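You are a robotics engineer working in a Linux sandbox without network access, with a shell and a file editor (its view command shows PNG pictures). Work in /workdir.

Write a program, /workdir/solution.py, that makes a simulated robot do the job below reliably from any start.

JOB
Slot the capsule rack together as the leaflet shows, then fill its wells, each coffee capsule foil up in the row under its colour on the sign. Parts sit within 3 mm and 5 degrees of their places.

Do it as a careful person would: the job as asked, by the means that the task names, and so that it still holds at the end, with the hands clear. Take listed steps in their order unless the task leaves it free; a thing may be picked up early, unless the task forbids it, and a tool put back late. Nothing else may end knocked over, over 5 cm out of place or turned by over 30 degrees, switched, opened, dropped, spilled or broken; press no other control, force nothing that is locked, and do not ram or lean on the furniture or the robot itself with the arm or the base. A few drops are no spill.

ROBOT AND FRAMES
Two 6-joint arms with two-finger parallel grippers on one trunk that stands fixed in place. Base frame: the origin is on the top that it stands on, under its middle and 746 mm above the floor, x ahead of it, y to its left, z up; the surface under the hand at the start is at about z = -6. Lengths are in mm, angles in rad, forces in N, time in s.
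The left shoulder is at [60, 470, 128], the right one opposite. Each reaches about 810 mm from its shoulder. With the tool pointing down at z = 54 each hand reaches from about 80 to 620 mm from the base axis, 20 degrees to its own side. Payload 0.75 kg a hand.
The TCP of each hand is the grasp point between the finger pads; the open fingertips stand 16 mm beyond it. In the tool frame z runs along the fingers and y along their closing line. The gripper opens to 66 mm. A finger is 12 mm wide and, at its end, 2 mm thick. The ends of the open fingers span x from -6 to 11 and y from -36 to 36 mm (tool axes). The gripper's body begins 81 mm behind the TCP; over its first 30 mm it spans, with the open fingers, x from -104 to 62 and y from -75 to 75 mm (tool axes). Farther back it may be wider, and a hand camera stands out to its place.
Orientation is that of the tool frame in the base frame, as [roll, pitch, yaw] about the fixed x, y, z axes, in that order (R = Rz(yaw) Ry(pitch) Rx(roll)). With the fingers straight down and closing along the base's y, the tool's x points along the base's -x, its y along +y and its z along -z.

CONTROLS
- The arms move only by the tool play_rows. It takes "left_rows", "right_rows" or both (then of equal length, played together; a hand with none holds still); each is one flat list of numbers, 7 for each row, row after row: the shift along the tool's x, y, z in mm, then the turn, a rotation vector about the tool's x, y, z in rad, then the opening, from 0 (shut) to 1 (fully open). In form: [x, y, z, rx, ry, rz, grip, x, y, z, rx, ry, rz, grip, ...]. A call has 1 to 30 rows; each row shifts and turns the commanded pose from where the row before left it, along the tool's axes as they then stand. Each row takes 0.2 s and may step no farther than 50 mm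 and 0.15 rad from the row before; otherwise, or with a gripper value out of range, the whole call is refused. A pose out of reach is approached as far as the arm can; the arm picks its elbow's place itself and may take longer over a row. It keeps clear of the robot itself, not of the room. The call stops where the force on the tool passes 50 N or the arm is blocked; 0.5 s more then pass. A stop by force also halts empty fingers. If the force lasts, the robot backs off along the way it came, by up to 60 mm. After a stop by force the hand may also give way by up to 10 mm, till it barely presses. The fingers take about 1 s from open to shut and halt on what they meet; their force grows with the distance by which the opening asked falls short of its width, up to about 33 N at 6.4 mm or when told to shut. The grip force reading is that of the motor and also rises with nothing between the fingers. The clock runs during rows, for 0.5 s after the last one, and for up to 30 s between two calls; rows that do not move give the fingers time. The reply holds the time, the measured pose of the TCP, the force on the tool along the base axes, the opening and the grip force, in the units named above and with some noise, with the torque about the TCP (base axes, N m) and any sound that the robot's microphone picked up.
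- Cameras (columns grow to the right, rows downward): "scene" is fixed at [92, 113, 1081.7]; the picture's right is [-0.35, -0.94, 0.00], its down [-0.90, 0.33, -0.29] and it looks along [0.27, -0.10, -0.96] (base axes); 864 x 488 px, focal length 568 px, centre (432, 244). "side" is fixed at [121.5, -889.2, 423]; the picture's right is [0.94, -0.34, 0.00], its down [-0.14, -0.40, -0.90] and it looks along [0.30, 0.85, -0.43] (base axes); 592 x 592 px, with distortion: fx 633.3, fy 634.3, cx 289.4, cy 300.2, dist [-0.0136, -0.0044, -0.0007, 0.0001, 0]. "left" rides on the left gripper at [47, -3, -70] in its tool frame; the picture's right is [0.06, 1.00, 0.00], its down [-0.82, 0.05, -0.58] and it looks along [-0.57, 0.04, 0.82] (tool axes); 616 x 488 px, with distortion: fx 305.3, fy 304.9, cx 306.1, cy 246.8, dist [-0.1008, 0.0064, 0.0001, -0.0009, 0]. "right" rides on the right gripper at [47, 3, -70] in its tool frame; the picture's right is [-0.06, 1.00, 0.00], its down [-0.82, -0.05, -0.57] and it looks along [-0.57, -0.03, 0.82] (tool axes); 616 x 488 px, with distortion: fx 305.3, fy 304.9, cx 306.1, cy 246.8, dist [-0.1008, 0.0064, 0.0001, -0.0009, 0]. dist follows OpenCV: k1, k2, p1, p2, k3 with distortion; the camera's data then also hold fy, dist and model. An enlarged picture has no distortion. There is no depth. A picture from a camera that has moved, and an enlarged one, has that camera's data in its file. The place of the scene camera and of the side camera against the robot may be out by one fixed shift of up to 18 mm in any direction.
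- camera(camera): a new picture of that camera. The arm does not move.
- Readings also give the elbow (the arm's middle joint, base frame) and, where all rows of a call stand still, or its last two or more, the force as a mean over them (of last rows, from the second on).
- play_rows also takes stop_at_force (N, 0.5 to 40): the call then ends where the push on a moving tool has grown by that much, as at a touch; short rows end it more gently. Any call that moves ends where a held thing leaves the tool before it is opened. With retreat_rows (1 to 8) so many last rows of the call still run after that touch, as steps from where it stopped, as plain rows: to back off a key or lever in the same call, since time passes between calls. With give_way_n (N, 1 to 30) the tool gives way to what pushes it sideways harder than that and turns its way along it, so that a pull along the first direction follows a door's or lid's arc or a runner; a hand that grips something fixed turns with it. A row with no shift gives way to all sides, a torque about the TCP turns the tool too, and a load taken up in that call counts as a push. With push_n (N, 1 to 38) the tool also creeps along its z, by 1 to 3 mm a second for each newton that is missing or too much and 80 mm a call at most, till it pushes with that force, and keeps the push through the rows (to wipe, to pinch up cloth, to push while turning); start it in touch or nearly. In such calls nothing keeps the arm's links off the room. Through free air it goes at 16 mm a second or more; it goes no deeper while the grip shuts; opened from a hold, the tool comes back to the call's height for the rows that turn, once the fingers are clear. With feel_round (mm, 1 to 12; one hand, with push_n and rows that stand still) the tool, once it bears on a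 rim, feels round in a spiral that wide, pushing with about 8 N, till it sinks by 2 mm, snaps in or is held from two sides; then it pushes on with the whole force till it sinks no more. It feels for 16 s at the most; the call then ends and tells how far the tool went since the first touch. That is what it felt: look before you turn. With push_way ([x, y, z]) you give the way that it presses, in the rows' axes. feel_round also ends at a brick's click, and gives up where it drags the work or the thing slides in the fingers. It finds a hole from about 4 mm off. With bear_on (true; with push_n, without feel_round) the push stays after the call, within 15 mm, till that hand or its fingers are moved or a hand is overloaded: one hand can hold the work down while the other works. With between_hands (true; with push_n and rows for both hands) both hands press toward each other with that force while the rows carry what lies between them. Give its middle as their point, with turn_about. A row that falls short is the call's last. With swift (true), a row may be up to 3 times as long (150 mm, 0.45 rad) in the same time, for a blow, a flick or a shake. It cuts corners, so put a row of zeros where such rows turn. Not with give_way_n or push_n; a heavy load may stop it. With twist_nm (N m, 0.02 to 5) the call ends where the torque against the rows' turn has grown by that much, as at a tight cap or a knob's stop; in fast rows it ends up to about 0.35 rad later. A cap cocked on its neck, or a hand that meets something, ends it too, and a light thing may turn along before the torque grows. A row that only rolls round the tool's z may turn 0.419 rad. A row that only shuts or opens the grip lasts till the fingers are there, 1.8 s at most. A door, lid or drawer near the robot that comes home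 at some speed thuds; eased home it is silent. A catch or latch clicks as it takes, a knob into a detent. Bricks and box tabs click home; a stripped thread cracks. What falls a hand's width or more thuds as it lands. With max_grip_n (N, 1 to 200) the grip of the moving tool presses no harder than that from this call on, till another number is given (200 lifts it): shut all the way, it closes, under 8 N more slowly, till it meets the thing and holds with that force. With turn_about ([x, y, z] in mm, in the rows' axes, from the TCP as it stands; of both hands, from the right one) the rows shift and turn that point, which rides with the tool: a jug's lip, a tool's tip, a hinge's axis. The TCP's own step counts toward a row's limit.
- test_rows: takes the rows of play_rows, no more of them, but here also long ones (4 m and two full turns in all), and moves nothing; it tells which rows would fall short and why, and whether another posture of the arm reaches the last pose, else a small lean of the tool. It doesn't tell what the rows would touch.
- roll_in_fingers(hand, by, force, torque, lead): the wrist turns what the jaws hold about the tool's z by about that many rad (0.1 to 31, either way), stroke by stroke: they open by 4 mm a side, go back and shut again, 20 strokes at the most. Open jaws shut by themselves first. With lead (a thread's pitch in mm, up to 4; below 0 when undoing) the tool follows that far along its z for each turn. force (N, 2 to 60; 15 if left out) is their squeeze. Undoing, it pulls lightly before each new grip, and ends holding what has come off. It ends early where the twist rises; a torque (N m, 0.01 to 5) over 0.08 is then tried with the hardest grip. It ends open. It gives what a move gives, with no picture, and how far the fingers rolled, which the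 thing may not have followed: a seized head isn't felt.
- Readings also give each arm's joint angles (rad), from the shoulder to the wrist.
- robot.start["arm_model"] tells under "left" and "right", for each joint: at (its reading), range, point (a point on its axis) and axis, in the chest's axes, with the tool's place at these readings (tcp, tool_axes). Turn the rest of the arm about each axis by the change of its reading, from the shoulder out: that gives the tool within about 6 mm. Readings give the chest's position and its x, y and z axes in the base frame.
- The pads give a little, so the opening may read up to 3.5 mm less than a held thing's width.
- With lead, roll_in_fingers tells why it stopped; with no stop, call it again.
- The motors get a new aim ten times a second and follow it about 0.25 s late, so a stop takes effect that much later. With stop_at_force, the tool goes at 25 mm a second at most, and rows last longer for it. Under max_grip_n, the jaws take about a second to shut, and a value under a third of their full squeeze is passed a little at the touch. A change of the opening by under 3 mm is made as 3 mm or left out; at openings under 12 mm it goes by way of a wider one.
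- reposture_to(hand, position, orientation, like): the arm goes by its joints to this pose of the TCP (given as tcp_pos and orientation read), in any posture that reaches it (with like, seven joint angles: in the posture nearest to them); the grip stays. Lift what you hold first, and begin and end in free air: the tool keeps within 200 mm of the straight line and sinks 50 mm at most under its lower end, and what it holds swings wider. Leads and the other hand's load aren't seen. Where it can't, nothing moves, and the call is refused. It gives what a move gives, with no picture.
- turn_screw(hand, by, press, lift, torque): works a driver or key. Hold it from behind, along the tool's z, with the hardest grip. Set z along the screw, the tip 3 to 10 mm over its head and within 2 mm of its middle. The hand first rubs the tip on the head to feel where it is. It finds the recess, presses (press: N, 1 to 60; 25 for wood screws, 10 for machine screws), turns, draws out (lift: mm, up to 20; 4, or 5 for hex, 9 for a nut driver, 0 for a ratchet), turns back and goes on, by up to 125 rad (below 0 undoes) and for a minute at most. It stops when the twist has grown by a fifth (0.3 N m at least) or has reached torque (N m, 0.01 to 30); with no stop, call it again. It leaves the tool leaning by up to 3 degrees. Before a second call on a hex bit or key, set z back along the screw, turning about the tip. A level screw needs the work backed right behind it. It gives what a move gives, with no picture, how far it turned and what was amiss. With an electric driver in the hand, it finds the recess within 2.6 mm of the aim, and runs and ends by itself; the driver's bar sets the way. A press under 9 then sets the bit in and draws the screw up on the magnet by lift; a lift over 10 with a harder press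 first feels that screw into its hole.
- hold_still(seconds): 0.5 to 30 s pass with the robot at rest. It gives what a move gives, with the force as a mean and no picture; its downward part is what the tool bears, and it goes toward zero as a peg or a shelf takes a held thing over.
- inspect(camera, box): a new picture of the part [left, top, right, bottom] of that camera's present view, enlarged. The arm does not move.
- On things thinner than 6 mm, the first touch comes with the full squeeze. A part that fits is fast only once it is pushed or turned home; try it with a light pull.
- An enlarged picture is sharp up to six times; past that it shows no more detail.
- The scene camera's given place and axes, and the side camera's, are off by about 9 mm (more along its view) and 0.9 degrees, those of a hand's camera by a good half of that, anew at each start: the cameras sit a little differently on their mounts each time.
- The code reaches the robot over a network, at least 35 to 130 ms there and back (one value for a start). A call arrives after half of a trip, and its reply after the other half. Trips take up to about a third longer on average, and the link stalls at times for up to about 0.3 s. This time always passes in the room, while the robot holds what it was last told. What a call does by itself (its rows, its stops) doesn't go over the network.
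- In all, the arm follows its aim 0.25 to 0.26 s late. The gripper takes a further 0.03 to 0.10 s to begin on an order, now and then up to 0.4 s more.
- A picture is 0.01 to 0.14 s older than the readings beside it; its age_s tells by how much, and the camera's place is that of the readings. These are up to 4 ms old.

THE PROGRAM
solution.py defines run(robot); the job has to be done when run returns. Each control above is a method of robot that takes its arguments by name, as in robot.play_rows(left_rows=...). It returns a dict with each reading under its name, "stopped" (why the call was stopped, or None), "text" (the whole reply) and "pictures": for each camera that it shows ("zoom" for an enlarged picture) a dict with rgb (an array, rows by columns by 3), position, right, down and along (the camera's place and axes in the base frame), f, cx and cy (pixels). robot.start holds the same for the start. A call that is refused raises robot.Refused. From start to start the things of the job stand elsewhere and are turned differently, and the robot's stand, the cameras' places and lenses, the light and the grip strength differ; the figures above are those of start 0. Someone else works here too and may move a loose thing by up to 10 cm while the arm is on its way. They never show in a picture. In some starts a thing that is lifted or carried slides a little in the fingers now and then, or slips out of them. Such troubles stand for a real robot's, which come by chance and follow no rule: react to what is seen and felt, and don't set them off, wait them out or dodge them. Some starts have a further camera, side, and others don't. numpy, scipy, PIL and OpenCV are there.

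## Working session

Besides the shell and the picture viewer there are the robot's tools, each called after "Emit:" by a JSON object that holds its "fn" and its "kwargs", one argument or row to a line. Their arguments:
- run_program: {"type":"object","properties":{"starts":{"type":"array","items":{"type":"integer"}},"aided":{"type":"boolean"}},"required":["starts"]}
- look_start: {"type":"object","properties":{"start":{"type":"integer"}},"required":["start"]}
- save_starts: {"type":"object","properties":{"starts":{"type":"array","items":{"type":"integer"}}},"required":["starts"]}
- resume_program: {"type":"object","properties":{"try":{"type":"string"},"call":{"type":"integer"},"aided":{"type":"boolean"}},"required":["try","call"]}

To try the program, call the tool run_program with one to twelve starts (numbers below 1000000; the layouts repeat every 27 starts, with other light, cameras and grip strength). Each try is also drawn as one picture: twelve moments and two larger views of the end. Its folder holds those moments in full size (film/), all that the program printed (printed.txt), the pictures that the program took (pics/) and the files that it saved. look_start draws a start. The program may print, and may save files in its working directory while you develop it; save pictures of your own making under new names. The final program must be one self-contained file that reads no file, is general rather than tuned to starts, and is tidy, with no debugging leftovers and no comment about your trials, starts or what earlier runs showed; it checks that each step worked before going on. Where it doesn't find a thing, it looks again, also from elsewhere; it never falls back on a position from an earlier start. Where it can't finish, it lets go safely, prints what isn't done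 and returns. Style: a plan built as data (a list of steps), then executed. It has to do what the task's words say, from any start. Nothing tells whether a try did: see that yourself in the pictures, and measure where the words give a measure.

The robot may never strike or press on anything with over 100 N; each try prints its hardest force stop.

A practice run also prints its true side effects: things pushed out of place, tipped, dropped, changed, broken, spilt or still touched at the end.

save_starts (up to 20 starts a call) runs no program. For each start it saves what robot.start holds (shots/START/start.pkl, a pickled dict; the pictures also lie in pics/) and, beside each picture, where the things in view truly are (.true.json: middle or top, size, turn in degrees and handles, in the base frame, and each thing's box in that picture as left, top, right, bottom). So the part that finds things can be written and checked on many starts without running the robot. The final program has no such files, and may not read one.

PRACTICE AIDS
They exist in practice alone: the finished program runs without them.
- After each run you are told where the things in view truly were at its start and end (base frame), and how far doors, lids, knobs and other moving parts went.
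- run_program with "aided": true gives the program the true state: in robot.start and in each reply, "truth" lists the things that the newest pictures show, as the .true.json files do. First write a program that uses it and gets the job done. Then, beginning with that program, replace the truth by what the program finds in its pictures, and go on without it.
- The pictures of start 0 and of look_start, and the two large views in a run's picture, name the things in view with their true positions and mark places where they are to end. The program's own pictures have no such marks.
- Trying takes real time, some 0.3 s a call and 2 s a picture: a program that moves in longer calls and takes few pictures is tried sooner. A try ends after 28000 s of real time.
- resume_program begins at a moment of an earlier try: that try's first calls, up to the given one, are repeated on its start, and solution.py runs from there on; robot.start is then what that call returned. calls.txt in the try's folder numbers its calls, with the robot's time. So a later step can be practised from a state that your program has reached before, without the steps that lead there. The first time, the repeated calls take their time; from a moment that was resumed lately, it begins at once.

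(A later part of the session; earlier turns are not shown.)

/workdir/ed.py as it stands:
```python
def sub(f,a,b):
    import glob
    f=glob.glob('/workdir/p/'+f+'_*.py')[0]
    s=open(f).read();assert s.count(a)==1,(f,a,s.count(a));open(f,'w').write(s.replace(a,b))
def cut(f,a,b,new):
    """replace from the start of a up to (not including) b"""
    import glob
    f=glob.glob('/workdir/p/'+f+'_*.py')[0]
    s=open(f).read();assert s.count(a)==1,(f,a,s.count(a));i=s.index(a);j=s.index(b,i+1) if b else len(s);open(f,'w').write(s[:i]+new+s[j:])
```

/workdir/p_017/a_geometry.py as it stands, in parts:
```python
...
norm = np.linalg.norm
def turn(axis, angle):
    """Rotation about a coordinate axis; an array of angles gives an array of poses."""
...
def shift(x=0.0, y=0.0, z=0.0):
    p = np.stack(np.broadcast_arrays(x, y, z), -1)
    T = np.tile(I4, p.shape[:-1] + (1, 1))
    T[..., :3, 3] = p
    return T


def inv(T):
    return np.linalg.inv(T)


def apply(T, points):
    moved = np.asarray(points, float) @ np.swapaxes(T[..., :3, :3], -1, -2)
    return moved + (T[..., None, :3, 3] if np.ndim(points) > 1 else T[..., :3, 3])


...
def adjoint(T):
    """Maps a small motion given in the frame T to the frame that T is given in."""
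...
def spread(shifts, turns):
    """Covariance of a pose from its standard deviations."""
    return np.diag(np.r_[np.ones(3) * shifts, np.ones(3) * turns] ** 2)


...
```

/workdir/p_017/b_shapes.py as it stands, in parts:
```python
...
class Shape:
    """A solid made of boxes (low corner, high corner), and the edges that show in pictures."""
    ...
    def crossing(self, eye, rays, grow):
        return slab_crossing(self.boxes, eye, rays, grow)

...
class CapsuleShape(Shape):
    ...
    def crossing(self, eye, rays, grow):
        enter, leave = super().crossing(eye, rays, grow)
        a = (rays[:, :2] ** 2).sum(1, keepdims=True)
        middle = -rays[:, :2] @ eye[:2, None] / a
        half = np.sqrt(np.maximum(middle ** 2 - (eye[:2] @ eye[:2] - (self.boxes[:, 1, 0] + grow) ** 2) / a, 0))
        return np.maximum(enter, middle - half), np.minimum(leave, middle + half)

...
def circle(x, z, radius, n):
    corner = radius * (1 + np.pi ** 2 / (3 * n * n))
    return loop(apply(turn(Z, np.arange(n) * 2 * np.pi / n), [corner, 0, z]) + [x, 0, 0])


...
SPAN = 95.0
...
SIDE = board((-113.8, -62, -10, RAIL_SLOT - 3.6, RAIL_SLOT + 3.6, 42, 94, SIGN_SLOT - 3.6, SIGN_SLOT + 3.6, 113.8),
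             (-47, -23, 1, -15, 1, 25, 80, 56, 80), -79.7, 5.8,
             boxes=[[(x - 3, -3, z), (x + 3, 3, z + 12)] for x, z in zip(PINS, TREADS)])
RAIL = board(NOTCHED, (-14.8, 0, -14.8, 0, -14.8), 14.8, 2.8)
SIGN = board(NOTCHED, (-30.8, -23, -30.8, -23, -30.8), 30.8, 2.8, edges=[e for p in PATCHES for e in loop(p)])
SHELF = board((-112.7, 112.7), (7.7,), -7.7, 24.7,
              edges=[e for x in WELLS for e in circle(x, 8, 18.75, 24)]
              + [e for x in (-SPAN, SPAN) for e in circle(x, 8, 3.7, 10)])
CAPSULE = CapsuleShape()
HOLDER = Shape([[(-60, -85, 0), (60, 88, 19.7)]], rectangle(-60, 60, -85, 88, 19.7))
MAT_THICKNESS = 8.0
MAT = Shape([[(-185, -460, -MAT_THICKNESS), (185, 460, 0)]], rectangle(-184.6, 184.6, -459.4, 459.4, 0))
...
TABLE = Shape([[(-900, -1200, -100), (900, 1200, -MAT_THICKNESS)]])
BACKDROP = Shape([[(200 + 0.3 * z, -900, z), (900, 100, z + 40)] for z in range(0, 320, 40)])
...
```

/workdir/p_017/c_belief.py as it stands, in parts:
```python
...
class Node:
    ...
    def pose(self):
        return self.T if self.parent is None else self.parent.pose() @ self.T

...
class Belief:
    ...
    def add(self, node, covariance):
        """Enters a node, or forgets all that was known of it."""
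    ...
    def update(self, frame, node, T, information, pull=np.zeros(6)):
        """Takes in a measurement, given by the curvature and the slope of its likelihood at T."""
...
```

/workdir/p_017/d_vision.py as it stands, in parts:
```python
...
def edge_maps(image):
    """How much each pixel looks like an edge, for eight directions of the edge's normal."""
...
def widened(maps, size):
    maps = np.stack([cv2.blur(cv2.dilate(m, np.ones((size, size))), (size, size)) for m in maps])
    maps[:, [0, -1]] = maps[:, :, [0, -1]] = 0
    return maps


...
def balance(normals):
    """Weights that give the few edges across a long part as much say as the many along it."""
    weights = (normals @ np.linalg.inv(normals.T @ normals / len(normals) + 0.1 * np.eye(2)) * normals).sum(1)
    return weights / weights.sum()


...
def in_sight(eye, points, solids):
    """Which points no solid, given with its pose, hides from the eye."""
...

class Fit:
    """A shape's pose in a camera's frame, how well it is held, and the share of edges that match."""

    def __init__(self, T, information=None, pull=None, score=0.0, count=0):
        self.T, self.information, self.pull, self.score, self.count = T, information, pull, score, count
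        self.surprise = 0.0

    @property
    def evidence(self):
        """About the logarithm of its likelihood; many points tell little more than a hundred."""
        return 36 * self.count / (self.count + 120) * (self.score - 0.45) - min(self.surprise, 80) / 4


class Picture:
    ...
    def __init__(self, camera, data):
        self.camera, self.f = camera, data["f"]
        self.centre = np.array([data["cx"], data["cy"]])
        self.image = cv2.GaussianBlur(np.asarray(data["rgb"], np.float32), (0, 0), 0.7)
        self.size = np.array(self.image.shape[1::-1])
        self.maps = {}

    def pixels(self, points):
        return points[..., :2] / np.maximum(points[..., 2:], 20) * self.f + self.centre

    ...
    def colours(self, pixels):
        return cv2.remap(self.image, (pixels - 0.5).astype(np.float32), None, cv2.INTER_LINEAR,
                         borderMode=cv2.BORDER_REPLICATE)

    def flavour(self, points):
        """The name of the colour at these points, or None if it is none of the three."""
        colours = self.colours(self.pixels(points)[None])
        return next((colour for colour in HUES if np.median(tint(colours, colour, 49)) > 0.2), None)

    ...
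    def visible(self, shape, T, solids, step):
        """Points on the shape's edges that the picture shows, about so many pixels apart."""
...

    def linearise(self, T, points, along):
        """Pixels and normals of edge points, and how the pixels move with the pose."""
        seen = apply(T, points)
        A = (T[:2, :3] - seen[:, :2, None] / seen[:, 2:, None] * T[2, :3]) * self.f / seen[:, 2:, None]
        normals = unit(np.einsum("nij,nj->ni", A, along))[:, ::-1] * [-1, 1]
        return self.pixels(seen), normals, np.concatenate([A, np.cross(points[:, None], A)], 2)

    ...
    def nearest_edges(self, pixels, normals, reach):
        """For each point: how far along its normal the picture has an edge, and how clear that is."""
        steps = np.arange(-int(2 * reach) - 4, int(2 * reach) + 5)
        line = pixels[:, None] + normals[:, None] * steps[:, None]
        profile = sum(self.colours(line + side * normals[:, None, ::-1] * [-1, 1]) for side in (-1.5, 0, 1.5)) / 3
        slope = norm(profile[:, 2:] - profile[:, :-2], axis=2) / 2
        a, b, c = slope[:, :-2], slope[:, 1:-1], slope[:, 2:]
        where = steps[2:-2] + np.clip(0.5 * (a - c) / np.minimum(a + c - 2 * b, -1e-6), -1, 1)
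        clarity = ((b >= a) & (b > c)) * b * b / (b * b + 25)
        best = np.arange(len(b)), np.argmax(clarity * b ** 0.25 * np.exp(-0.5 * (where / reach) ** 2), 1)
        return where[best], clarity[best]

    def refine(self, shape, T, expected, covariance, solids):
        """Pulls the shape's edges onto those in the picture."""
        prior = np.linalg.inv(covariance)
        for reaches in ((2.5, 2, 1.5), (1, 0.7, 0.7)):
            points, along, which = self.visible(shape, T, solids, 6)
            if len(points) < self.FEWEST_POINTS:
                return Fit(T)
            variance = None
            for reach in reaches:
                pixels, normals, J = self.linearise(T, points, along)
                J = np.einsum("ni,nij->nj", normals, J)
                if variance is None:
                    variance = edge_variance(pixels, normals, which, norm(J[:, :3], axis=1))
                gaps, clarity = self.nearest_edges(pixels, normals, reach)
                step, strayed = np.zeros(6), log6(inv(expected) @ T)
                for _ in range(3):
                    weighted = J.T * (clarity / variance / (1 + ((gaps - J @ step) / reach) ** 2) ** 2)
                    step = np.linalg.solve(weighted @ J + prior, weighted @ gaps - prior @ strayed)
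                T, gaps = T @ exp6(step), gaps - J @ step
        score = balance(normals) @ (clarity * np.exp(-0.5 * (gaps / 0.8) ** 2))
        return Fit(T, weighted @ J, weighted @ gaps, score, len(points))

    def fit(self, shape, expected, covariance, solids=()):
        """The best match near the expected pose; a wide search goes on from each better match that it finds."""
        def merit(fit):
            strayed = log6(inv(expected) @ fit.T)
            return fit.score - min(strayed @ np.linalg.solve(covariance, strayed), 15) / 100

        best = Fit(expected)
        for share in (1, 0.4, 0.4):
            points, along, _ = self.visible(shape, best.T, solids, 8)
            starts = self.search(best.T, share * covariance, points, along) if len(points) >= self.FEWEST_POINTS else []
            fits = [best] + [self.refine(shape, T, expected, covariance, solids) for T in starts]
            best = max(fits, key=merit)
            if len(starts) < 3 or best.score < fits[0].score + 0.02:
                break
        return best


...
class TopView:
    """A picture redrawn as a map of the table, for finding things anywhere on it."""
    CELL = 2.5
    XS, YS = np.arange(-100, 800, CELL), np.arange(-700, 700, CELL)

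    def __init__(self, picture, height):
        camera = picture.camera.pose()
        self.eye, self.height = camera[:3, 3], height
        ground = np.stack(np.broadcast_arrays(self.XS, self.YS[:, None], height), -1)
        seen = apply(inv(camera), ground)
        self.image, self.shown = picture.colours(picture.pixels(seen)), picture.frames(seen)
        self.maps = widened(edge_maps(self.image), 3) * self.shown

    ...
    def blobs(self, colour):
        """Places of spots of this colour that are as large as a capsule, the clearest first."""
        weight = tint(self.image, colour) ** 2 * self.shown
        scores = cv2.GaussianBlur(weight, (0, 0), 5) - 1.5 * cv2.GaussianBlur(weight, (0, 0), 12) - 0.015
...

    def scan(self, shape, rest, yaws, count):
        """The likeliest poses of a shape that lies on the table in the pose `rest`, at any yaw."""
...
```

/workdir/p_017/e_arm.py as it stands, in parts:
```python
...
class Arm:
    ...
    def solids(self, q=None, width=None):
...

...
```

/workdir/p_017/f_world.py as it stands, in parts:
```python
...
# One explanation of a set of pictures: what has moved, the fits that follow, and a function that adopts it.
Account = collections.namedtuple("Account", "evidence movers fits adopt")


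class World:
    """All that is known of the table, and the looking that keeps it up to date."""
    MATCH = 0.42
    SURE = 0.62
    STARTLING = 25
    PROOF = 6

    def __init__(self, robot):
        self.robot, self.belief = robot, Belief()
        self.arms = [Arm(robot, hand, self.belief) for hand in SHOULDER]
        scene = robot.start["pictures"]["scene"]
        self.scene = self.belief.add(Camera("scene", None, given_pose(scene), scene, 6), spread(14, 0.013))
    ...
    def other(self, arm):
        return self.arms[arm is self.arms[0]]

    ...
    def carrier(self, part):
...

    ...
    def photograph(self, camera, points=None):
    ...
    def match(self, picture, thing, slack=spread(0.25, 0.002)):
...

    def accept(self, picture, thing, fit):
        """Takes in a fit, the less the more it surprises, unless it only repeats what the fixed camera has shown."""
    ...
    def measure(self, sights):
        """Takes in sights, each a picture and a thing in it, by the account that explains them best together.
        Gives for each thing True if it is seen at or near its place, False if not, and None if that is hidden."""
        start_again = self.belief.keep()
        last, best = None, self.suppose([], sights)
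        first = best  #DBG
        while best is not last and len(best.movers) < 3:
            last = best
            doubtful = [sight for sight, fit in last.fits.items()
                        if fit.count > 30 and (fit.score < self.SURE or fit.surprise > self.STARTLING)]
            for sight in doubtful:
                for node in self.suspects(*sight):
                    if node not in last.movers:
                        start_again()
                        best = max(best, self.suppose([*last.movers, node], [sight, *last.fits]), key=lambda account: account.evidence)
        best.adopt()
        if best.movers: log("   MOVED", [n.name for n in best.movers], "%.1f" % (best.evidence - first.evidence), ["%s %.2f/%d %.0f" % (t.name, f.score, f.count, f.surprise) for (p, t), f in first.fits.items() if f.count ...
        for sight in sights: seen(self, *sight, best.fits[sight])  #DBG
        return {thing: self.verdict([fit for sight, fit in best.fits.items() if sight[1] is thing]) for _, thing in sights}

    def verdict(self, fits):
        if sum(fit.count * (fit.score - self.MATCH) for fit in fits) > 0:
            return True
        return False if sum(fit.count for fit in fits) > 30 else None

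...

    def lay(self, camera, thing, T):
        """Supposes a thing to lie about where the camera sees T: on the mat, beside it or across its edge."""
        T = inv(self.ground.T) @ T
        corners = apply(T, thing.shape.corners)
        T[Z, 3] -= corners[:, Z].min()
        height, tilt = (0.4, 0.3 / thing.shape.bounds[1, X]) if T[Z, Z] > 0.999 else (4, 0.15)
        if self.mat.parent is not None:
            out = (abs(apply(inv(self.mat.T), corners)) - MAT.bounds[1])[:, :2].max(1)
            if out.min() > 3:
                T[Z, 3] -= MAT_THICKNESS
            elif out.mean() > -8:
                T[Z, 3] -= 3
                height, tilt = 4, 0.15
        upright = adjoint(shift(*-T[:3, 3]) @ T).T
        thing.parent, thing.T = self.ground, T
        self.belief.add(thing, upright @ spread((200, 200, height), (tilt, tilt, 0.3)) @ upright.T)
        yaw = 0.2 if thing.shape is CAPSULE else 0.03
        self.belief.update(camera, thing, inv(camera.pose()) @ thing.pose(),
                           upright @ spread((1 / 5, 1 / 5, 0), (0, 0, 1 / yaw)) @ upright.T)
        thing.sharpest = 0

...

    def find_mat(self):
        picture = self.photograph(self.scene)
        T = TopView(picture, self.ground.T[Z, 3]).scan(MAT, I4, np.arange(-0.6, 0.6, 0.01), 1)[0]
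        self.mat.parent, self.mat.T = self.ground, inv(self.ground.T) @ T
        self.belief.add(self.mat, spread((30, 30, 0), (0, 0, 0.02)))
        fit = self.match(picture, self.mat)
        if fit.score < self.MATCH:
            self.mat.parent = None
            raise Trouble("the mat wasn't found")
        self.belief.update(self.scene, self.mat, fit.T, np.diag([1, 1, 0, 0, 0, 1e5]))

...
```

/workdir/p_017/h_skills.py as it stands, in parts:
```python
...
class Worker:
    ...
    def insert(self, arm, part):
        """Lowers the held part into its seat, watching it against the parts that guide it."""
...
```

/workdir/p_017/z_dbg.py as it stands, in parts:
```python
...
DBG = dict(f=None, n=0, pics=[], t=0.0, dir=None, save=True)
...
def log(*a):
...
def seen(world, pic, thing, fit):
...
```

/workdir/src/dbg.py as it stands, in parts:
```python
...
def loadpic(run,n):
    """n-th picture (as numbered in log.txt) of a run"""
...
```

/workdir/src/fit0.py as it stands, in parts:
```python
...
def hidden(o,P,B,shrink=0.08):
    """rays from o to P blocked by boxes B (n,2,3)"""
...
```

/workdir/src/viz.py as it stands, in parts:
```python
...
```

```bash
cd /workdir && ./lg 017_start118 1040 1062 all | cut -c1-110 | tail -24; echo; ./lg 017_start130 590 646 all | cut -c1-110 | grep -v steer | tail -62
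```

```text
1040.6 steer 1 [-0.4 0. 1. -3.3 -3.3 -0.1]
1040.6 grip 0 -> 42.0 8.8 None
1044.5 #398 right teal c 1 0.91/97 [0.2 -0.3 0.3 -2.1 -1.6 10.2] 0
1044.5 in hand [-0.3 -0.1 -0.4 6.7 8.4 0.8] 42.0
1044.5 INSERT right teal c 1
1056.5 #399 right teal c 1 0.88/98 [0.1 -0.2 0.1 -15.2 -4.5 13.9] 0
1056.5 in hand [-0.3 -0.1 -0.3 8.3 15.9 7.3] 42.0
1056.5 #400 scene foot 0.79/94 [0.1 0.1 0.2 0.1 -0. -0.4] 0
1056.5 #401 right shelf 1 0.58/182 [-0.4 0.5 -0.2 0. -4.6 -1.4] 2
1056.5 #401 right teal c 1 0.88/48 [-0.6 -0.3 -0.8 -20.4 54.6 12.8] 3
1056.5 off [-1. -1.2 66.9 -15.2 9.7 13.4]
1060.6 #402 scene foot 0.63/100 [0.1 0.2 0.2 -0.3 0.1 -0.5] 1
1060.6 #403 right shelf 1 0.38/185 REJECT
1060.6 #403 right teal c 1 0.86/47 [-0.1 -0.8 -1.4 14.9 17.7 17.1] 1
1060.6 off [0.2 -0.3 13.8 4.3 1.9 5.2]
1060.6 TROUBLE the shelf 1 isn't where it should be
1060.6 ===== 24_1r c 3 of the bottom shelf cpu 68 calls 828

 592.4 #234 scene shelf 2 0.87/132 [0. 0.1 0.1 0. -0.7 -0.] 0
 592.4 #235 right shelf 2 0.73/191 [-0.1 0.2 -0.1 0.3 -0.2 0.2] 0
 592.4 #235 right orange c 2 0.72/70 [0.8 -0. -0.5 3.4 -1.4 7.] 0
 592.4 off [0.9 -0.4 86.8 3.7 -1.8 14.]
 596.6 #236 scene foot 0.53/232 [0. -0.2 0.1 -0.4 0.2 0.] 0
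 596.6 #236 scene shelf 2 0.85/130 [-0. 0.1 0.1 0.1 -1. -0.9] 0
 596.6 #237 right shelf 2 0.50/410 [-0.4 0.2 -1.5 0.4 -1.1 0.7] 7
 596.6 #237 right orange c 2 0.70/71 [0.7 -0.2 -0.4 -2.8 -2.2 10.4] 0
 596.6 off [0.5 -0.1 14.9 -4.3 -0.4 1.5]
 598.2 dip [0.9 -0.3 6. -14.1 8.4 0.5]
 599.0 #238 right orange c 2 0.52/101 [0.5 0.1 -0.5 4.5 8.4 8.2] 0
 599.0 in hand [-1.4 0.2 -1.4 9.1 0.5 2.8] 41.9
 599.0 rub 1 [1. 0. 5.4 5.7 -2.1 -1.5] proud -3.5
 600.8 MOVED ['shelf 2', 'foot'] 12.3 ['foot 0.54/235 0', 'shelf 2 0.46/137 2', 'shelf 2 0.47/443 32', 'orange
 600.8 #239 scene foot 0.81/228 [1.2 -0.3 0.1 -0.2 0. -0.9] 0
 600.8 #239 scene shelf 2 0.84/139 [-0.5 -0.1 -0.1 -0.8 -0.9 -2.1] 1
 600.8 #240 right shelf 2 0.56/443 [-2.7 0.5 1.4 1.9 2.6 4.] 1
 600.8 #240 right orange c 2 0.60/47 [0.7 -0.7 -0.1 10.7 18.7 7.7] 2
 600.8 off [0.1 -0.2 0.2 -4.3 -4.8 15.2]
 600.8 grip 52 -> 51.8 0.0 None
 607.1 MOVED ['shelf 2'] 19.0 ['shelf 2 0.76/187 62', 'shelf 2 0.32/431 0']
 607.1 #241 scene foot 0.81/231 [0. 0. 0.1 -0.2 -0. -0.1] 0
 607.1 #241 scene shelf 2 0.84/186 [-0.4 0.2 -0.2 0.2 -0.1 -0.5] 1
 607.1 #241 scene orange c 2 0.88/48 [0.3 -0.1 0.4 -7.6 48.9 5.7] 1
 607.1 #242 right shelf 2 0.54/438 [3.1 -0.1 -0.3 -0. -0. 0.4] 2
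 607.1 #242 right orange c 2 0.79/63 [-0.1 0.4 0. 6.1 -3.5 -5.2] 1
 607.1 off [0.3 0.1 0. 0.3 4.8 12.1]
 607.1 ===== 15_0 c 3 of the top shelf cpu 53 calls 490
 607.1 PICK right teal c 3 [-0. -6.7 18. 410.4 410.4 -1531.6] at [ 452.7 -151.1 13.8]
 617.3 present {'purple c 3': [98], 'teal c 1': [86], 'teal c 2': [85], 'teal c 4': []}
 617.3 #245 right teal c 3 0.91/124 [0.1 0.2 -0.2 4. -4.4 -5.9] 0
 618.7 #246 right teal c 3 0.89/117 [-0.4 0.4 -1.8 2.9 -5.2 -36.6] 1
 621.5 grip 0 -> 42.2 7.0 None
 625.6 #247 right teal c 3 0.94/90 [0.6 -0.3 -0.2 6.9 0.4 -27.9] 0
 625.6 in hand [-0.6 0.2 0.9 -0.3 -3.3 -9.6] 42.2
 625.6 INSERT right teal c 3
 637.7 #248 right teal c 3 0.90/92 [0.2 0. 0.1 8. -12.1 -10.5] 0
 637.7 in hand [-0.6 0.2 0.9 8.7 -7.3 -10.1] 42.2
 637.7 #249 scene foot 0.72/240 [0.3 0. 0.1 -0.4 -0.4 0.7] 1
 637.7 #249 scene shelf 2 0.87/176 [-0. -0.1 0.1 0.1 -0.9 -0.3] 0
 637.7 #249 scene teal c 3 0.97/19 [5.8 -0.4 -27.5 19.2 20.7 7.4] 2
 637.7 #250 right shelf 2 0.78/63 [0.1 -0. -0.8 0.5 -3.6 1.8] 2
 637.7 #250 right teal c 3 0.83/52 [0.3 -0.1 0.3 -3.2 -46. 0.4] 1
 637.7 off [2. 0.6 90.5 10.2 -20. -4.5]
 641.9 #251 scene foot 0.81/241 [0. 0. 0.1 -0.2 -0. -0.5] 0
 641.9 #251 scene shelf 2 0.84/173 [-0. 0.1 -0.1 -0.2 -0.1 0.8] 0
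 641.9 #251 scene teal c 3 0.52/20 [-7.6 1.2 42.1 -18.9 59.4 2.] 6
 641.9 #252 right shelf 2 0.62/109 [0.3 0.3 -0.2 1.2 -2.3 -0.3] 1
 641.9 #252 right teal c 3 0.72/50 [-0.3 -0.2 -1. -56.2 -52.9 -34.8] 3
 641.9 off [0.1 -0.2 16.2 -20.5 9.6 -6.6]
 643.6 dip [0.2 0.5 6.8 -25.6 -9.9 -4.5]
 644.5 #253 right teal c 3 0.54/88 [-0.2 0.7 -2.1 19. -9.6 -22.6] 1
 644.5 in hand [-1. 0.4 0.7 24.1 1.2 -17.8] 42.2
 644.5 rub 1 [-0.2 0.4 4.2 11.9 -7.3 -7.7] proud -4.7
 645.4 #254 scene foot 0.81/241 [0. 0. 0.1 -0.2 -0. -0.4] 0
 645.4 #254 scene shelf 2 0.87/168 [-0.2 -0.2 -0.1 -0.3 -0.1 -1.9] 1
 645.4 #254 scene teal c 3 0.31/35 REJECT
 645.4 #255 right shelf 2 0.63/137 [0.1 -0.1 -0.2 1.8 0.1 -1.4] 0
 645.4 #255 right teal c 3 0.50/47 [-0. 0.1 -1.9 23.2 -8.1 9.8] 1
 645.4 off [-0.1 0.2 -0.3 16.7 -2.9 6.5]
 645.4 TROUBLE the teal c 3 isn't where it should be
 645.4 ===== 15_1r c 3 of the top shelf cpu 56 calls 519
```

```bash
cd /workdir && ./sh 017_start130 017_start118:403 240 254 255
```

```text
(no output)
```

View /tmp/a.png

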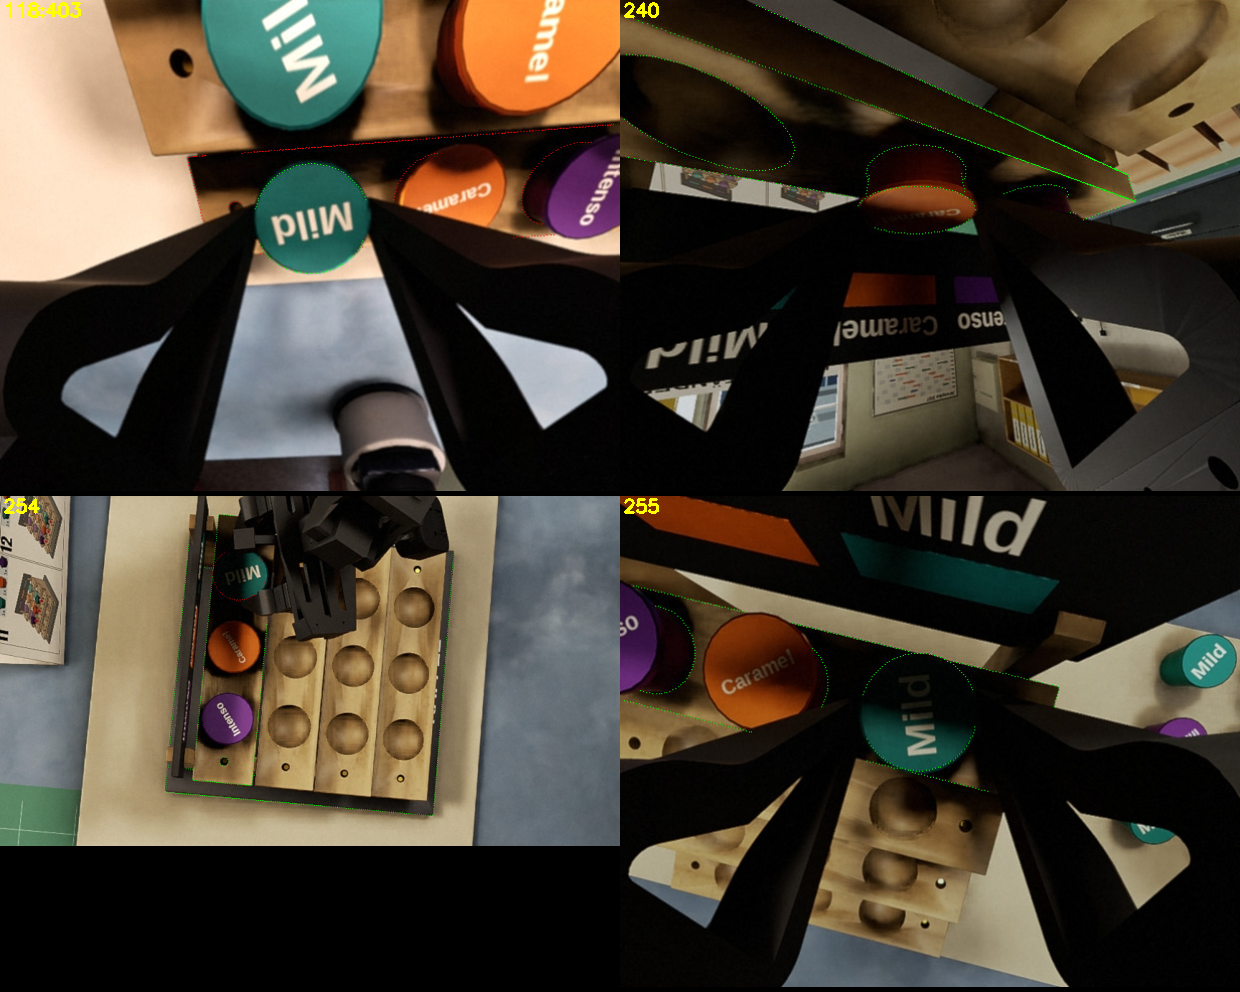

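```bash
cd /workdir && cat > t40.py <<'E'
import sys;sys.path.insert(0,'src')
from dbg import *
for r,n in [('017_start118',403),('017_start130',240),('017_start130',254),('017_start130',255),('017_start122',240),('017_start125',240),('017_start129',240),('017_start107',77),('017_start107',80),('015_start11',150),('015_start13',150),('015_start16',150)]:
    d=loadpic(r,n);im=cv2.GaussianBlur(np.float32(d['rgb']),(0,0),.7);pr=cv2.blur(im,(1,3))
    sl=norm(pr[:,2:]-pr[:,:-2],axis=2)/2;br=pr[:,1:-1].max(2)
    print(r,n,d['rgb'].shape[1],int(d['f']),*['%d:%.2f(%d%%)'%(a,np.median(sl[m]),100*m.mean()) for a,b in((0,4),(4,10),(10,20),(20,40),(40,80),(80,160),(160,250)) if (m:=(br>=a)&(br<b)).sum()>50])
ims=[]
for r,n in [('017_start118',403),('017_start130',240)]:
    d=loadpic(r,n);ims.append(np.uint8(255*np.sqrt(d['rgb']/255))[...,::-1])
cv2.imwrite('/tmp/a.png',np.hstack(ims))
E
python t40.py
```

```text
017_start118 403 616 230 0:0.52(14%) 4:0.61(14%) 10:1.77(3%) 20:1.06(6%) 40:2.58(5%) 80:1.22(18%) 160:1.28(23%)
017_start130 240 616 230 0:0.44(23%) 4:0.67(7%) 10:0.72(7%) 20:0.80(19%) 40:1.20(20%) 80:1.97(20%) 160:1.45(1%)
017_start130 254 864 1628 0:0.74(1%) 4:1.27(1%) 10:1.69(2%) 20:2.81(3%) 40:2.64(10%) 80:1.48(49%) 160:1.21(29%)
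017_start130 255 616 230 0:0.47(25%) 4:0.57(22%) 10:1.43(4%) 20:1.35(6%) 40:2.11(8%) 80:1.52(24%) 160:0.92(7%)
017_start122 240 616 476 0:0.72(2%) 4:0.94(2%) 10:0.93(5%) 20:0.96(10%) 40:2.17(6%) 80:1.40(25%) 160:1.01(46%)
017_start125 240 864 1999 0:0.38(0%) 4:1.13(0%) 10:1.16(1%) 20:0.85(6%) 40:1.82(8%) 80:0.70(38%) 160:0.68(43%)
017_start129 240 616 481 0:0.71(1%) 4:0.78(3%) 10:0.81(6%) 20:0.90(9%) 40:0.93(18%) 80:1.01(29%) 160:1.01(29%)
017_start107 77 616 230 0:0.90(1%) 4:1.18(1%) 10:1.54(2%) 20:1.34(18%) 40:1.45(22%) 80:1.99(18%) 160:3.18(22%)
017_start107 80 864 1415 0:1.02(0%) 4:1.66(1%) 10:2.02(2%) 20:1.97(6%) 40:1.79(14%) 80:1.52(35%) 160:1.50(40%)
015_start11 150 616 302 0:0.84(0%) 4:1.18(2%) 10:1.35(4%) 20:1.29(14%) 40:1.60(19%) 80:2.11(25%) 160:2.38(25%)
015_start13 150 616 230 0:0.58(6%) 4:0.77(4%) 10:0.78(7%) 20:1.14(8%) 40:0.80(18%) 80:1.63(16%) 160:1.24(32%)
015_start16 150 616 230 0:0.88(2%) 4:1.06(8%) 10:1.15(10%) 20:1.48(8%) 40:2.47(7%) 80:2.06(20%) 160:2.34(29%)
```

View /tmp/a.png

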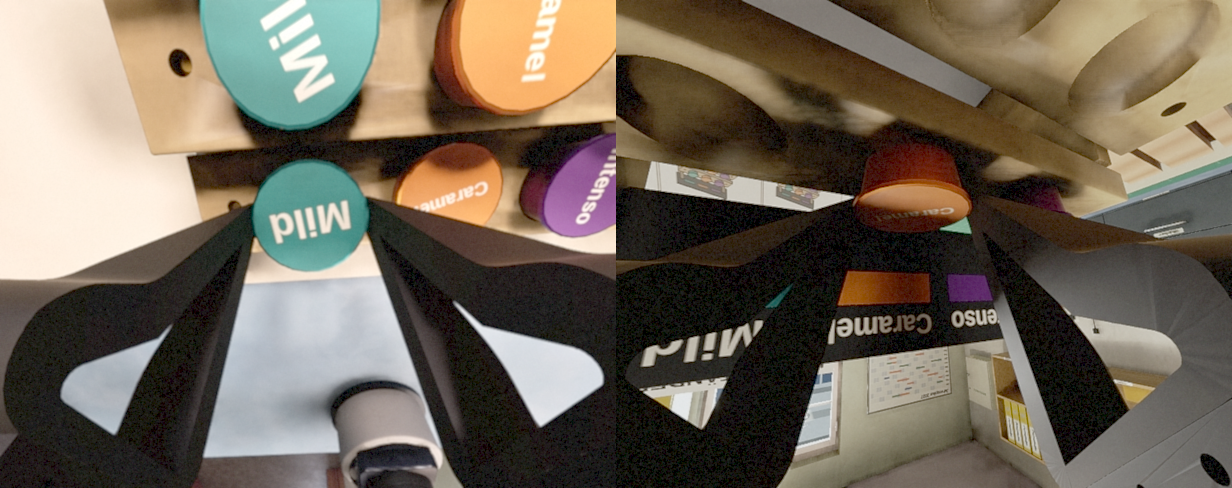

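```bash
cd /workdir
python - <<'E'
import sys;sys.path.insert(0,'/workdir')
from ed import *
cut('d','class Fit:','    @property\n    def evidence','''class Fit:
    """A shape's pose in a camera's frame, and how well it is held. `support` is the share of its edge points
    that match; `score` is that share among the `count` points that don't lie in the dark."""

    def __init__(self, T, information=None, pull=None, support=0.0, lit=1.0, points=0):
        self.T, self.information, self.pull, self.surprise = T, information, pull, 0.0
        self.support, self.score, self.count = support, support / lit, int(lit * points)

''')
sub('d','''        """For each point: how far along its normal the picture has an edge, and how clear that is."""''',
'''        """For each point: how far along its normal the picture has an edge, how clear that is, and how well lit."""''')
sub('d','''        return where[best], clarity[best]''','''        return where[best], clarity[best], 1 - 200 / (profile.max((1, 2)) ** 2 + 220)''')
sub('d','gaps, clarity = self.nearest_edges','gaps, clarity, lit = self.nearest_edges')
sub('d','''        score = balance(normals) @ (clarity * np.exp(-0.5 * (gaps / 0.8) ** 2))
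        return Fit(T, weighted @ J, weighted @ gaps, score, len(points))''','''        matched, weights = clarity * np.exp(-0.5 * (gaps / 0.8) ** 2), balance(normals)
        return Fit(T, weighted @ J, weighted @ gaps, weights @ matched, weights @ np.maximum(lit, matched), len(points))''')
sub('d','return fit.score - min(strayed','return fit.support - min(strayed')
sub('d','best.score < fits[0].score + 0.02','best.support < fits[0].support + 0.02')
E
cat t21.py mock.py; python - <<'E'
import json,glob,collections
c=collections.Counter()
for f in glob.glob('/workdir/shots/*/pics/*scene.true.json'):
    d=json.load(open(f));L=d if isinstance(d,list) else d.get('things',d)
    for t in L:
        if 'capsule' in t['name']: c[(t['name'],tuple(round(x) for x in t.get('size',[])),tuple(sorted(t)))]+=1
for k,v in c.items():print(v,k)
E
```

```text
import sys;sys.path.insert(0,'src')
from dbg import *
DBG['save']=False;DBG['echo']=True
class Rep:
    """replays recorded scene pictures: picks the zoom that best contains the requested box"""
    def __init__(s,run,ns):
        s.start=pickle.load(open('shots/%s/start.pkl'%run.split('start')[1],'rb'));s.P=[loadpic(run,n) for n in ns]
    def inspect(s,camera,box):
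        p0=s.P[0]
        if box[2]-box[0]>800:return {'pictures':{'zoom':p0}}
        c=(np.array(box).reshape(2,2).mean(0)-[p0['cx'],p0['cy']])/p0['f'];z=864/(box[2]-box[0])*p0['f']
        return {'pictures':{'zoom':min(s.P,key=lambda p:norm(c*p['f']+[p['cx']-432,p['cy']-244])+600*abs(np.log(p['f']/z)))}}
if __name__=='__main__':
    w=World(Rep(sys.argv[1],range(1,int(sys.argv[2]))));t=time.time()
    for a in w.arms:a.joints.read(tucked([.9 if a.hand=="left" else -.9,0,0,0,0,0]))
    print(w.find(w.scene,[w.foot,w.holder]));w.find_mat();print(w.find(w.scene,w.parts[4:]),time.time()-t)
    for c in w.parts[8:]:
        T=c.pose();print(c.name,T[:3,3],'tilt %.0f'%np.degrees(np.arccos(T[2,2])),apply(inv(w.mat.pose()),T[:3,3]))
import sys;sys.path.insert(0,'/workdir/src')
from dbg import *
import sol,glob
DBG['save']=False
class Fake:
    def __init__(s): s.start=pickle.load(open('shots/0/start.pkl','rb'))
def make(path):
    wk=Worker(Fake());w=wk.world;L=pickle.load(open(path,'rb'));w.ground.T=shift(z=L['mat'][2,3])
    for t in [w.mat,w.foot,w.holder]+w.parts[4:]:
        t.parent=w.ground;t.T=inv(w.ground.T)@L[t.name];w.belief.add(t,spread(.1,.001))
    for a in w.arms:a.joints.read(wk.rest_posture(a))
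    return wk
ROWS=[0]
def play(s,P,W,free=True,**k):
    assert leeway(np.array(P)).min()>-.06,leeway(np.array(P)).min()
    s.joints.read(P[-1]+(0 if free else np.array([0,-.004,0,0,0,0])));ROWS[0]+=len(P)+3
    if s.opening:s.width=s.opening
RG=np.random.default_rng(0)
def close_on(s,arm,part,grasp):
    arm.opening=0;arm.grasp=grasp;arm.width=grasp.width;s.belief.attach(part,arm.tool);part.T=exp6(RG.normal(size=6)*[1,0,1,0,.015,0])@part.T
def grip(s,o,**k): s.opening=s.width=o
Arm.play=play;Arm.grip=grip;Worker.close_on=close_on
World.look=lambda s,c,things,also=(),margin=0:{t:True for t in [*things,*also]}
World.missed=lambda *a:[]
Worker.sits=lambda s,p,lenience=1:True
World.replay=lambda s,p:[a.camera for a in s.arms]*8
def rs(s):
    sign=s.done['sign']
    if not any(s.watch(a,apply(sign.pose(),np.vstack(PATCHES)),-sign.pose()[:3,1]) for a in s.arms):print('NOSIGN')
    return list(HUES)
Worker.read_sign=rs
OUT=[]
def lg(*a):
    if a[0] in('PICK','HANDOVER'):OUT.append('h'*(a[0][0]=='H')+a[1][0].upper()+'%d'%np.degrees(np.arccos(min(1,exp6(a[3]/U)[2,2]))+.01))
    if a[0] in('PUT','NOVIEW'):OUT.append(a[0])
    if 'tight' in a[0]:OUT.append('t%.1f'%a[1])
sol.log=lg
if __name__=='__main__':
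  for path in sys.argv[1:]:
    wk=make(path);t=time.time();OUT.clear();ROWS[0]=0
    for k,(title,act,args) in list(enumerate(make_plan()))[2:-1]:
        OUT.append('|')
        try: wk.done[title]=act(wk,*args)
        except Trouble as e: OUT.append(f'TROUBLE {title}: {e}');break
    print(path.split('/')[1][9:],'%.0fs'%(time.time()-t),''.join(OUT),flush=True)
119 ('capsule shelf', (226, 50, 16), ('box', 'centre', 'foot_top_z', 'name', 'size', 'tilt', 'yaw'))
311 ('coffee capsule', (43, 43, 24), ('box', 'centre', 'foot_top_z', 'name', 'size', 'tilt', 'yaw'))
9 ('coffee capsule', (43, 43, 24), ('centre', 'foot_top_z', 'name', 'size', 'tilt', 'yaw'))
1 ('capsule shelf', (226, 50, 16), ('centre', 'foot_top_z', 'name', 'size', 'tilt', 'yaw'))
```

```bash
cd /workdir && python - <<'E'
import json,glob,collections
c=collections.Counter()
for f in glob.glob('/workdir/shots/*/pics/*.true.json'):
    d=json.load(open(f));L=d if isinstance(d,list) else d.get('things',d)
    for t in L: c[(t['name'],round(t.get('tilt',0)/5)*5)]+=1
print(c)
E
grep -h "PUT" runs/01[5-7]*/log.txt | awk '{print $4,$5}' | sed 's/\[.*//; s/^[a-z]* capsule/capsule/; s/ [0-9]//' | sort | uniq -c; grep -n " no " runs/01[5-7]*/log.txt | awk -F: '{print $1}' | uniq -c; ./lg 017_start107 560 720 all | grep -v steer | cut -c1-110 | grep -n "PUT\|PICK\|TROUBLE\|=====\|present\| no " | head -20
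```

```text
Counter({('coffee capsule', 0): 1212, ('capsule shelf', 0): 392, ('stepped side', 0): 320, ('slate foot', 0): 160, ('cross rail', 0): 160, ('flavour sign', 0): 160, ('capsule shelf', 5): 68, ('coffee capsule', 20): 44, ('coffee capsule', 15): 12, ('capsule shelf', 15): 12, ('capsule shelf', 10): 8, ('coffee capsule', 25): 8, ('coffee capsule', 30): 4})
     13 capsule
      6 shelf
      2 side
      1 sign 
      5 runs/015_start13/log.txt
      2 runs/015_start16/log.txt
      1 runs/015_start4/log.txt
     19 runs/015_start6/log.txt
      2 runs/016_start11/log.txt
      5 runs/016_start19/log.txt
     11 runs/017_start107/log.txt
1: 563.0 present {'foot': [91], 'shelf 1': [83], 'shelf 2': [75], 'shelf 3': [76], 'shelf 4': [67], 'purple c 1'
9: 563.0 ===== 7_1 sign cpu 56 calls 438
10: 563.0 PUT left sign [124.7 127.6 26.4]
16: 576.6 PICK left sign [-2.5 0. 23. 0. -0. 3141.6] at [121.3 121.1 42.1]
17: 576.6 TROUBLE there is no clear way for the left arm
18: 576.6 ===== 7_2r sign cpu 59 calls 448
19: 587.5 present {'foot': [91], 'sign': [37], 'shelf 1': [82], 'shelf 2': [75], 'shelf 3': [77], 'shelf 4': [72]
27: 609.4 no sign at [356.9 324.7 34.4] 0.38 231
29: 618.2 ===== 7_2 sign cpu 62 calls 470
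30: 618.2 PICK left sign [2.5 0. 23. 0. -0. 0.] at [377.2 467.8 34.2]
31: 621.3 present {'shelf 2': [75, 68]}
36: 626.4 TROUBLE the fingers missed the sign
37: 626.4 ===== 7_3r sign cpu 62 calls 482
38: 637.5 present {'foot': [91], 'sign': [17], 'shelf 1': [83], 'shelf 2': [76], 'shelf 3': [77], 'shelf 4': [72]
46: 679.3 no sign at [309.3 -466.3 26.5] 0.37 248
47: 685.8 no sign at [268.4 -344.9 34.5] 0.56 250
48: 701.8 no sign at [261.3 -377.2 34.5] 0.33 253
49: 717.7 no sign at [359.8 37.6 34.5] 0.41 256
```

```bash
cd /workdir && python - <<'E'
import sys;sys.path.insert(0,'/workdir')
from ed import *
# shapes
sub('b','''              + [e for x in (-SPAN, SPAN) for e in circle(x, 8, 3.7, 10)])''','''              + [e for x in (-SPAN, SPAN) for z in (-8, 8) for e in circle(x, z, 3.7, 10)])''')
sub('b','''HOLDER = Shape(''','''# The quarter turns about its length that lay a part on another face.
OTHER_FACES = {SIDE: [1, -1], RAIL: [1], SIGN: [1, -1], SHELF: [1, 2]}
HOLDER = Shape(''')
# vision
sub('d','''        self.maps = {}
''','''        self.maps, self.known = {}, None
''')
sub('d','''    def linearise(self''','''    def explain(self, solids):
        """Notes the edges that belong to these known solids."""
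        points = [apply(T, self.visible(shape, T, [other for other in solids if other[0] is not T], 2)[0]) for T, shape in solids]
        self.known = cKDTree(self.pixels(np.vstack(points)))

    def unexplained(self, points):
        return np.isinf(self.known.query(self.pixels(points), distance_upper_bound=2.5)[0])

    def linearise(self''')
sub('d','widened(edge_maps(self.image), 3) * self.shown','widened(edge_maps(self.image) * picture.unexplained(seen), 3) * self.shown')
sub('d','''    """A picture redrawn as a map of the table, for finding things anywhere on it."""''','''    """A picture redrawn as a map of the table, for finding things anywhere on it that aren't known yet."""''')
# world
sub('f','''"evidence movers fits adopt")
''','''"evidence movers fits adopt")
# A supposed place of a thing: how much speaks for it, the share of its edges that match, and its pose.
Trial = collections.namedtuple("Trial", "merit support T")


def best_trial(trials):
    return max(trials, key=lambda trial: trial.merit)
''')
sub('f','''        if sum(fit.count * (fit.score - self.MATCH) for fit in fits) > 0:
            return True
        return False if sum(fit.count for fit in fits) > 30 else None''','''        count = sum(fit.count for fit in fits)
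        score = sum(fit.count * fit.score for fit in fits) / max(count, 1)
        if score > self.MATCH:
            return True
        return False if count > 30 and score < self.ABSENT else None''')
sub('f','''    MATCH = 0.42
''','''    ABSENT = 0.38
    MATCH = 0.44
''')
sub('f',"False if not, and None if that is hidden.","False if not, and None if that can't be told.")
cut('f','    def lay(self','    def find_mat','''    def lose(self, thing):
        """From now on the thing's place isn't known; its pose is where it was last."""
        thing.T, thing.parent = thing.pose(), None

    def supports(self):
        """All that a thing can lie on."""
        mat = self.mat.pose()
        table = [(mat, MAT), (mat, TABLE)] if self.mat.parent else [(self.ground.T @ shift(z=MAT_THICKNESS), TABLE)]
        return table + [(thing.pose(), thing.shape) for thing in self.things if not self.carrier(thing)]

    def settle(self, eye, shape, T):
        """Slides a pose along the line of sight till the shape rests on what is under it.
        Gives that pose and the heights of the ground under the shape."""
        supports, ray = self.supports(), T[:3, 3] - eye
        core = np.clip(shape.points(9), *(shape.bounds - np.clip(shape.bounds, -8, 8)))
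        T = shift(*first_hits(eye, T[None, :3, 3], supports)[0] - T[:3, 3]) @ T
        for _ in range(2):
            ground = first_hits(T[:3, 3] + (0, 0, 1e5), apply(T, core) - (0, 0, 500), supports)[:, Z]
            rise = ground.max() - min(0.4 * np.ptp(ground), 12) - apply(T, shape.corners)[:, Z].min()
            T = shift(*ray * rise / ray[Z]) @ T
        return T, ground - self.ground.T[Z, 3]

    def lay(self, camera, thing, T):
        """Supposes a thing to lie about where the camera sees T: level on the table, or tilted on uneven ground."""
        T, ground = self.settle(camera.pose()[:3, 3], thing.shape, T)
        height, tilt = np.clip(np.ptp(ground) / 2, 4, 12), 0.15 if np.ptp(ground) < 12 else 0.25
        if T[Z, Z] > 0.999 and np.ptp(ground) < 1 and ground.max() < 1:
            height, tilt = 0.4, 0.3 / thing.shape.bounds[1, X]
        thing.parent, thing.T = self.ground, inv(self.ground.T) @ T
        upright = adjoint(shift(*-T[:3, 3]) @ T).T
        self.belief.add(thing, upright @ spread((200, 200, height), (tilt, tilt, 0.3)) @ upright.T)
        yaw = 0.2 if thing.shape is CAPSULE else 0.03
        self.belief.update(camera, thing, inv(camera.pose()) @ T,
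                           upright @ spread((1 / 6, 1 / 6, 0), (0, 0, 1 / yaw)) @ upright.T)
        thing.sharpest = 0

    def trial(self, picture, thing, T):
        """How well a lost thing matches the picture at about this place, by edges that belong to nothing else."""
        last, eye = thing.T, picture.camera.pose()
        self.lay(picture.camera, thing, T)
        fit, T = self.match(picture, thing), thing.pose()
        thing.T, thing.parent = last, None
        ring = apply(turn(Z, np.arange(24) * np.pi / 12), [14, 0, 6])
        right = (fit.count > 25 and thing.colour in (None, picture.flavour(apply(fit.T, ring)))
                 and picture.unexplained(apply(fit.T, picture.visible(thing.shape, fit.T, [], 6)[0])).mean() > 0.45)
        ray = eye[:3, :3] @ fit.T[:3, 3]
        T = shift(*(eye - T)[:3, 3] + ray * (T - eye)[Z, 3] / ray[Z]) @ T
        return Trial(fit.length * (fit.support - self.MATCH), fit.support, T) if right else Trial(-np.inf, 0, T)

    def search_picture(self, camera, points=None):
        picture = self.photograph(camera, points)
        picture.explain([(inv(camera.pose()) @ T, shape) for T, shape in self.supports()])
        return picture

    def find(self, camera, things, fallen=False):
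        """Searches all that the camera sees of the table for these things; gives those that weren't found."""
        for thing in things:
            self.lose(thing)
        picture = self.search_picture(camera)
        top = TopView(picture, self.ground.T[Z, 3])

        @functools.cache
        def places(shape):
            faces = turn(X, np.pi / 2 * np.array([0] + OTHER_FACES.get(shape, []) * fallen))
            return [T for face in faces for T in top.scan(shape, shift(z=-apply(face, shape.corners)[:, Z].min()) @ face,
                                                          np.arange(0, 2 * np.pi, 0.045), 14 if shape is SHELF else 5)]

        def spots(thing):
            taken = [(self.mat.pose(), BACKDROP)] if self.mat.parent else []
            if thing.shape is CAPSULE:
                taken += [(other.pose(), other.shape) for other in self.things if other.shape is CAPSULE or not fallen]
                return [T for T in top.blobs(thing.colour) if in_sight(top.eye, T[None, :3, 3], taken)]
            picture.explain([(inv(camera.pose()) @ T, shape) for T, shape in self.supports()])
            trials = [self.trial(picture, thing, T) for T in places(thing.shape) if in_sight(top.eye, T[None, :3, 3], taken)]
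            log("   trials", [(int(t.merit), int(100 * t.support), *t.T[:3, 3].astype(int).tolist()) for t in sorted(trials, key=lambda t: -t.merit)[:4] if t.support])  #DBG
            return [trial.T for trial in sorted(trials, key=lambda trial: -trial.merit) if trial.support > 0.5]

        return [thing for thing in things if not any(self.confirm(camera, thing, T, fallen) for T in spots(thing)[:4])]

    def confirm(self, camera, thing, spot, fallen):
        """Checks the supposed place of a lost thing in an enlarged picture, and settles which way round it lies."""
        close = self.search_picture(camera, apply(spot, thing.shape.corners + 20 * np.sign(thing.shape.corners)))
        best, others = self.trial(close, thing, spot), []
        if thing.shape is CAPSULE and (fallen or best.support < 0.72):
            others = shift(*spot[:3, 3]) @ CAPSULE.ATTITUDES
        elif thing.shape in OTHER_FACES and fallen:
            others = [T for axis in (X, Y, Z) if (T := best.T @ turn(axis, np.pi))[Z, Z] > -0.7 or thing.shape is SHELF]
        best = best_trial([best] + [self.trial(close, thing, T) for T in others])
        log("   found" if best.support >= self.SURE else "   no", thing.name, "at", best.T[:3, 3], best.T[2, :3], "%.2f" % best.support, DBG["n"])  #DBG
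        if best.support < self.SURE:
            return False
        self.lay(camera, thing, best.T)
        fit = self.match(close, thing)
        if thing is self.foot:
            lettering = np.array([[(x, y, 7) for x in range(-45, 46, 3)] for y in range(-120, -98, 2)], float)
            front, back = (close.colours(close.pixels(apply(fit.T, lettering * (1, s, 1)))).std() for s in (1, -1))
            if back > front:
                self.lose(thing)
                self.lay(camera, thing, best.T @ turn(Z, np.pi))
                fit = self.match(close, thing)
        self.accept(close, thing, fit)
        seen(self, close, thing, fit)  #DBG
        return True

''')
sub('d','''class Fit:''','''def first_hits(eye, points, solids):
    """Where the rays from the eye to these points end: at the first solid, or else at the points."""
    rays, reach = points - eye + 1e-9, np.ones(len(points))
    for T, shape in solids:
        enter, leave = shape.crossing(apply(inv(T), eye), rays @ T[:3, :3], 0)
        reach = np.minimum(reach, np.where(enter < leave, enter, 1).min(1))
    return eye + rays * reach[:, None]


class Fit:''')
cut('d','class Fit:','    @property\n    def evidence','''class Fit:
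    """A shape's pose in a camera's frame, and how well it is held. `support` is the share that matches of its
    visible edges, which have this `length`; `score` is that share among the `count` points that aren't in the dark."""

    def __init__(self, T, information=np.zeros((6, 6)), pull=np.zeros(6), support=0.0, length=0.0, lit=1.0, points=0):
        self.T, self.information, self.pull, self.surprise = T, information, pull, 0.0
        self.support, self.length, self.score, self.count = support, length, support / lit, int(lit * points)

''')
sub('d','''        return Fit(T, weighted @ J, weighted @ gaps, weights @ matched, weights @ np.maximum(lit, matched), len(points))''',
'''        length = len(points) * np.median(norm(np.diff(pixels, axis=0), axis=1))
        return Fit(T, weighted @ J, weighted @ gaps, weights @ matched, length, weights @ np.maximum(lit, matched), len(points))''')
E
grep -n "STAND" p/*.py | head
```

```text
p/b_shapes.py:172:STAND = Shape([[(-5, s * 405, -10), (125, s * 535, 175)] for s in (-1, 1)]
p/f_world.py:55:        solids = [(I4, STAND)] + [(thing.pose(), thing.shape) for thing in self.things if thing not in without]
```

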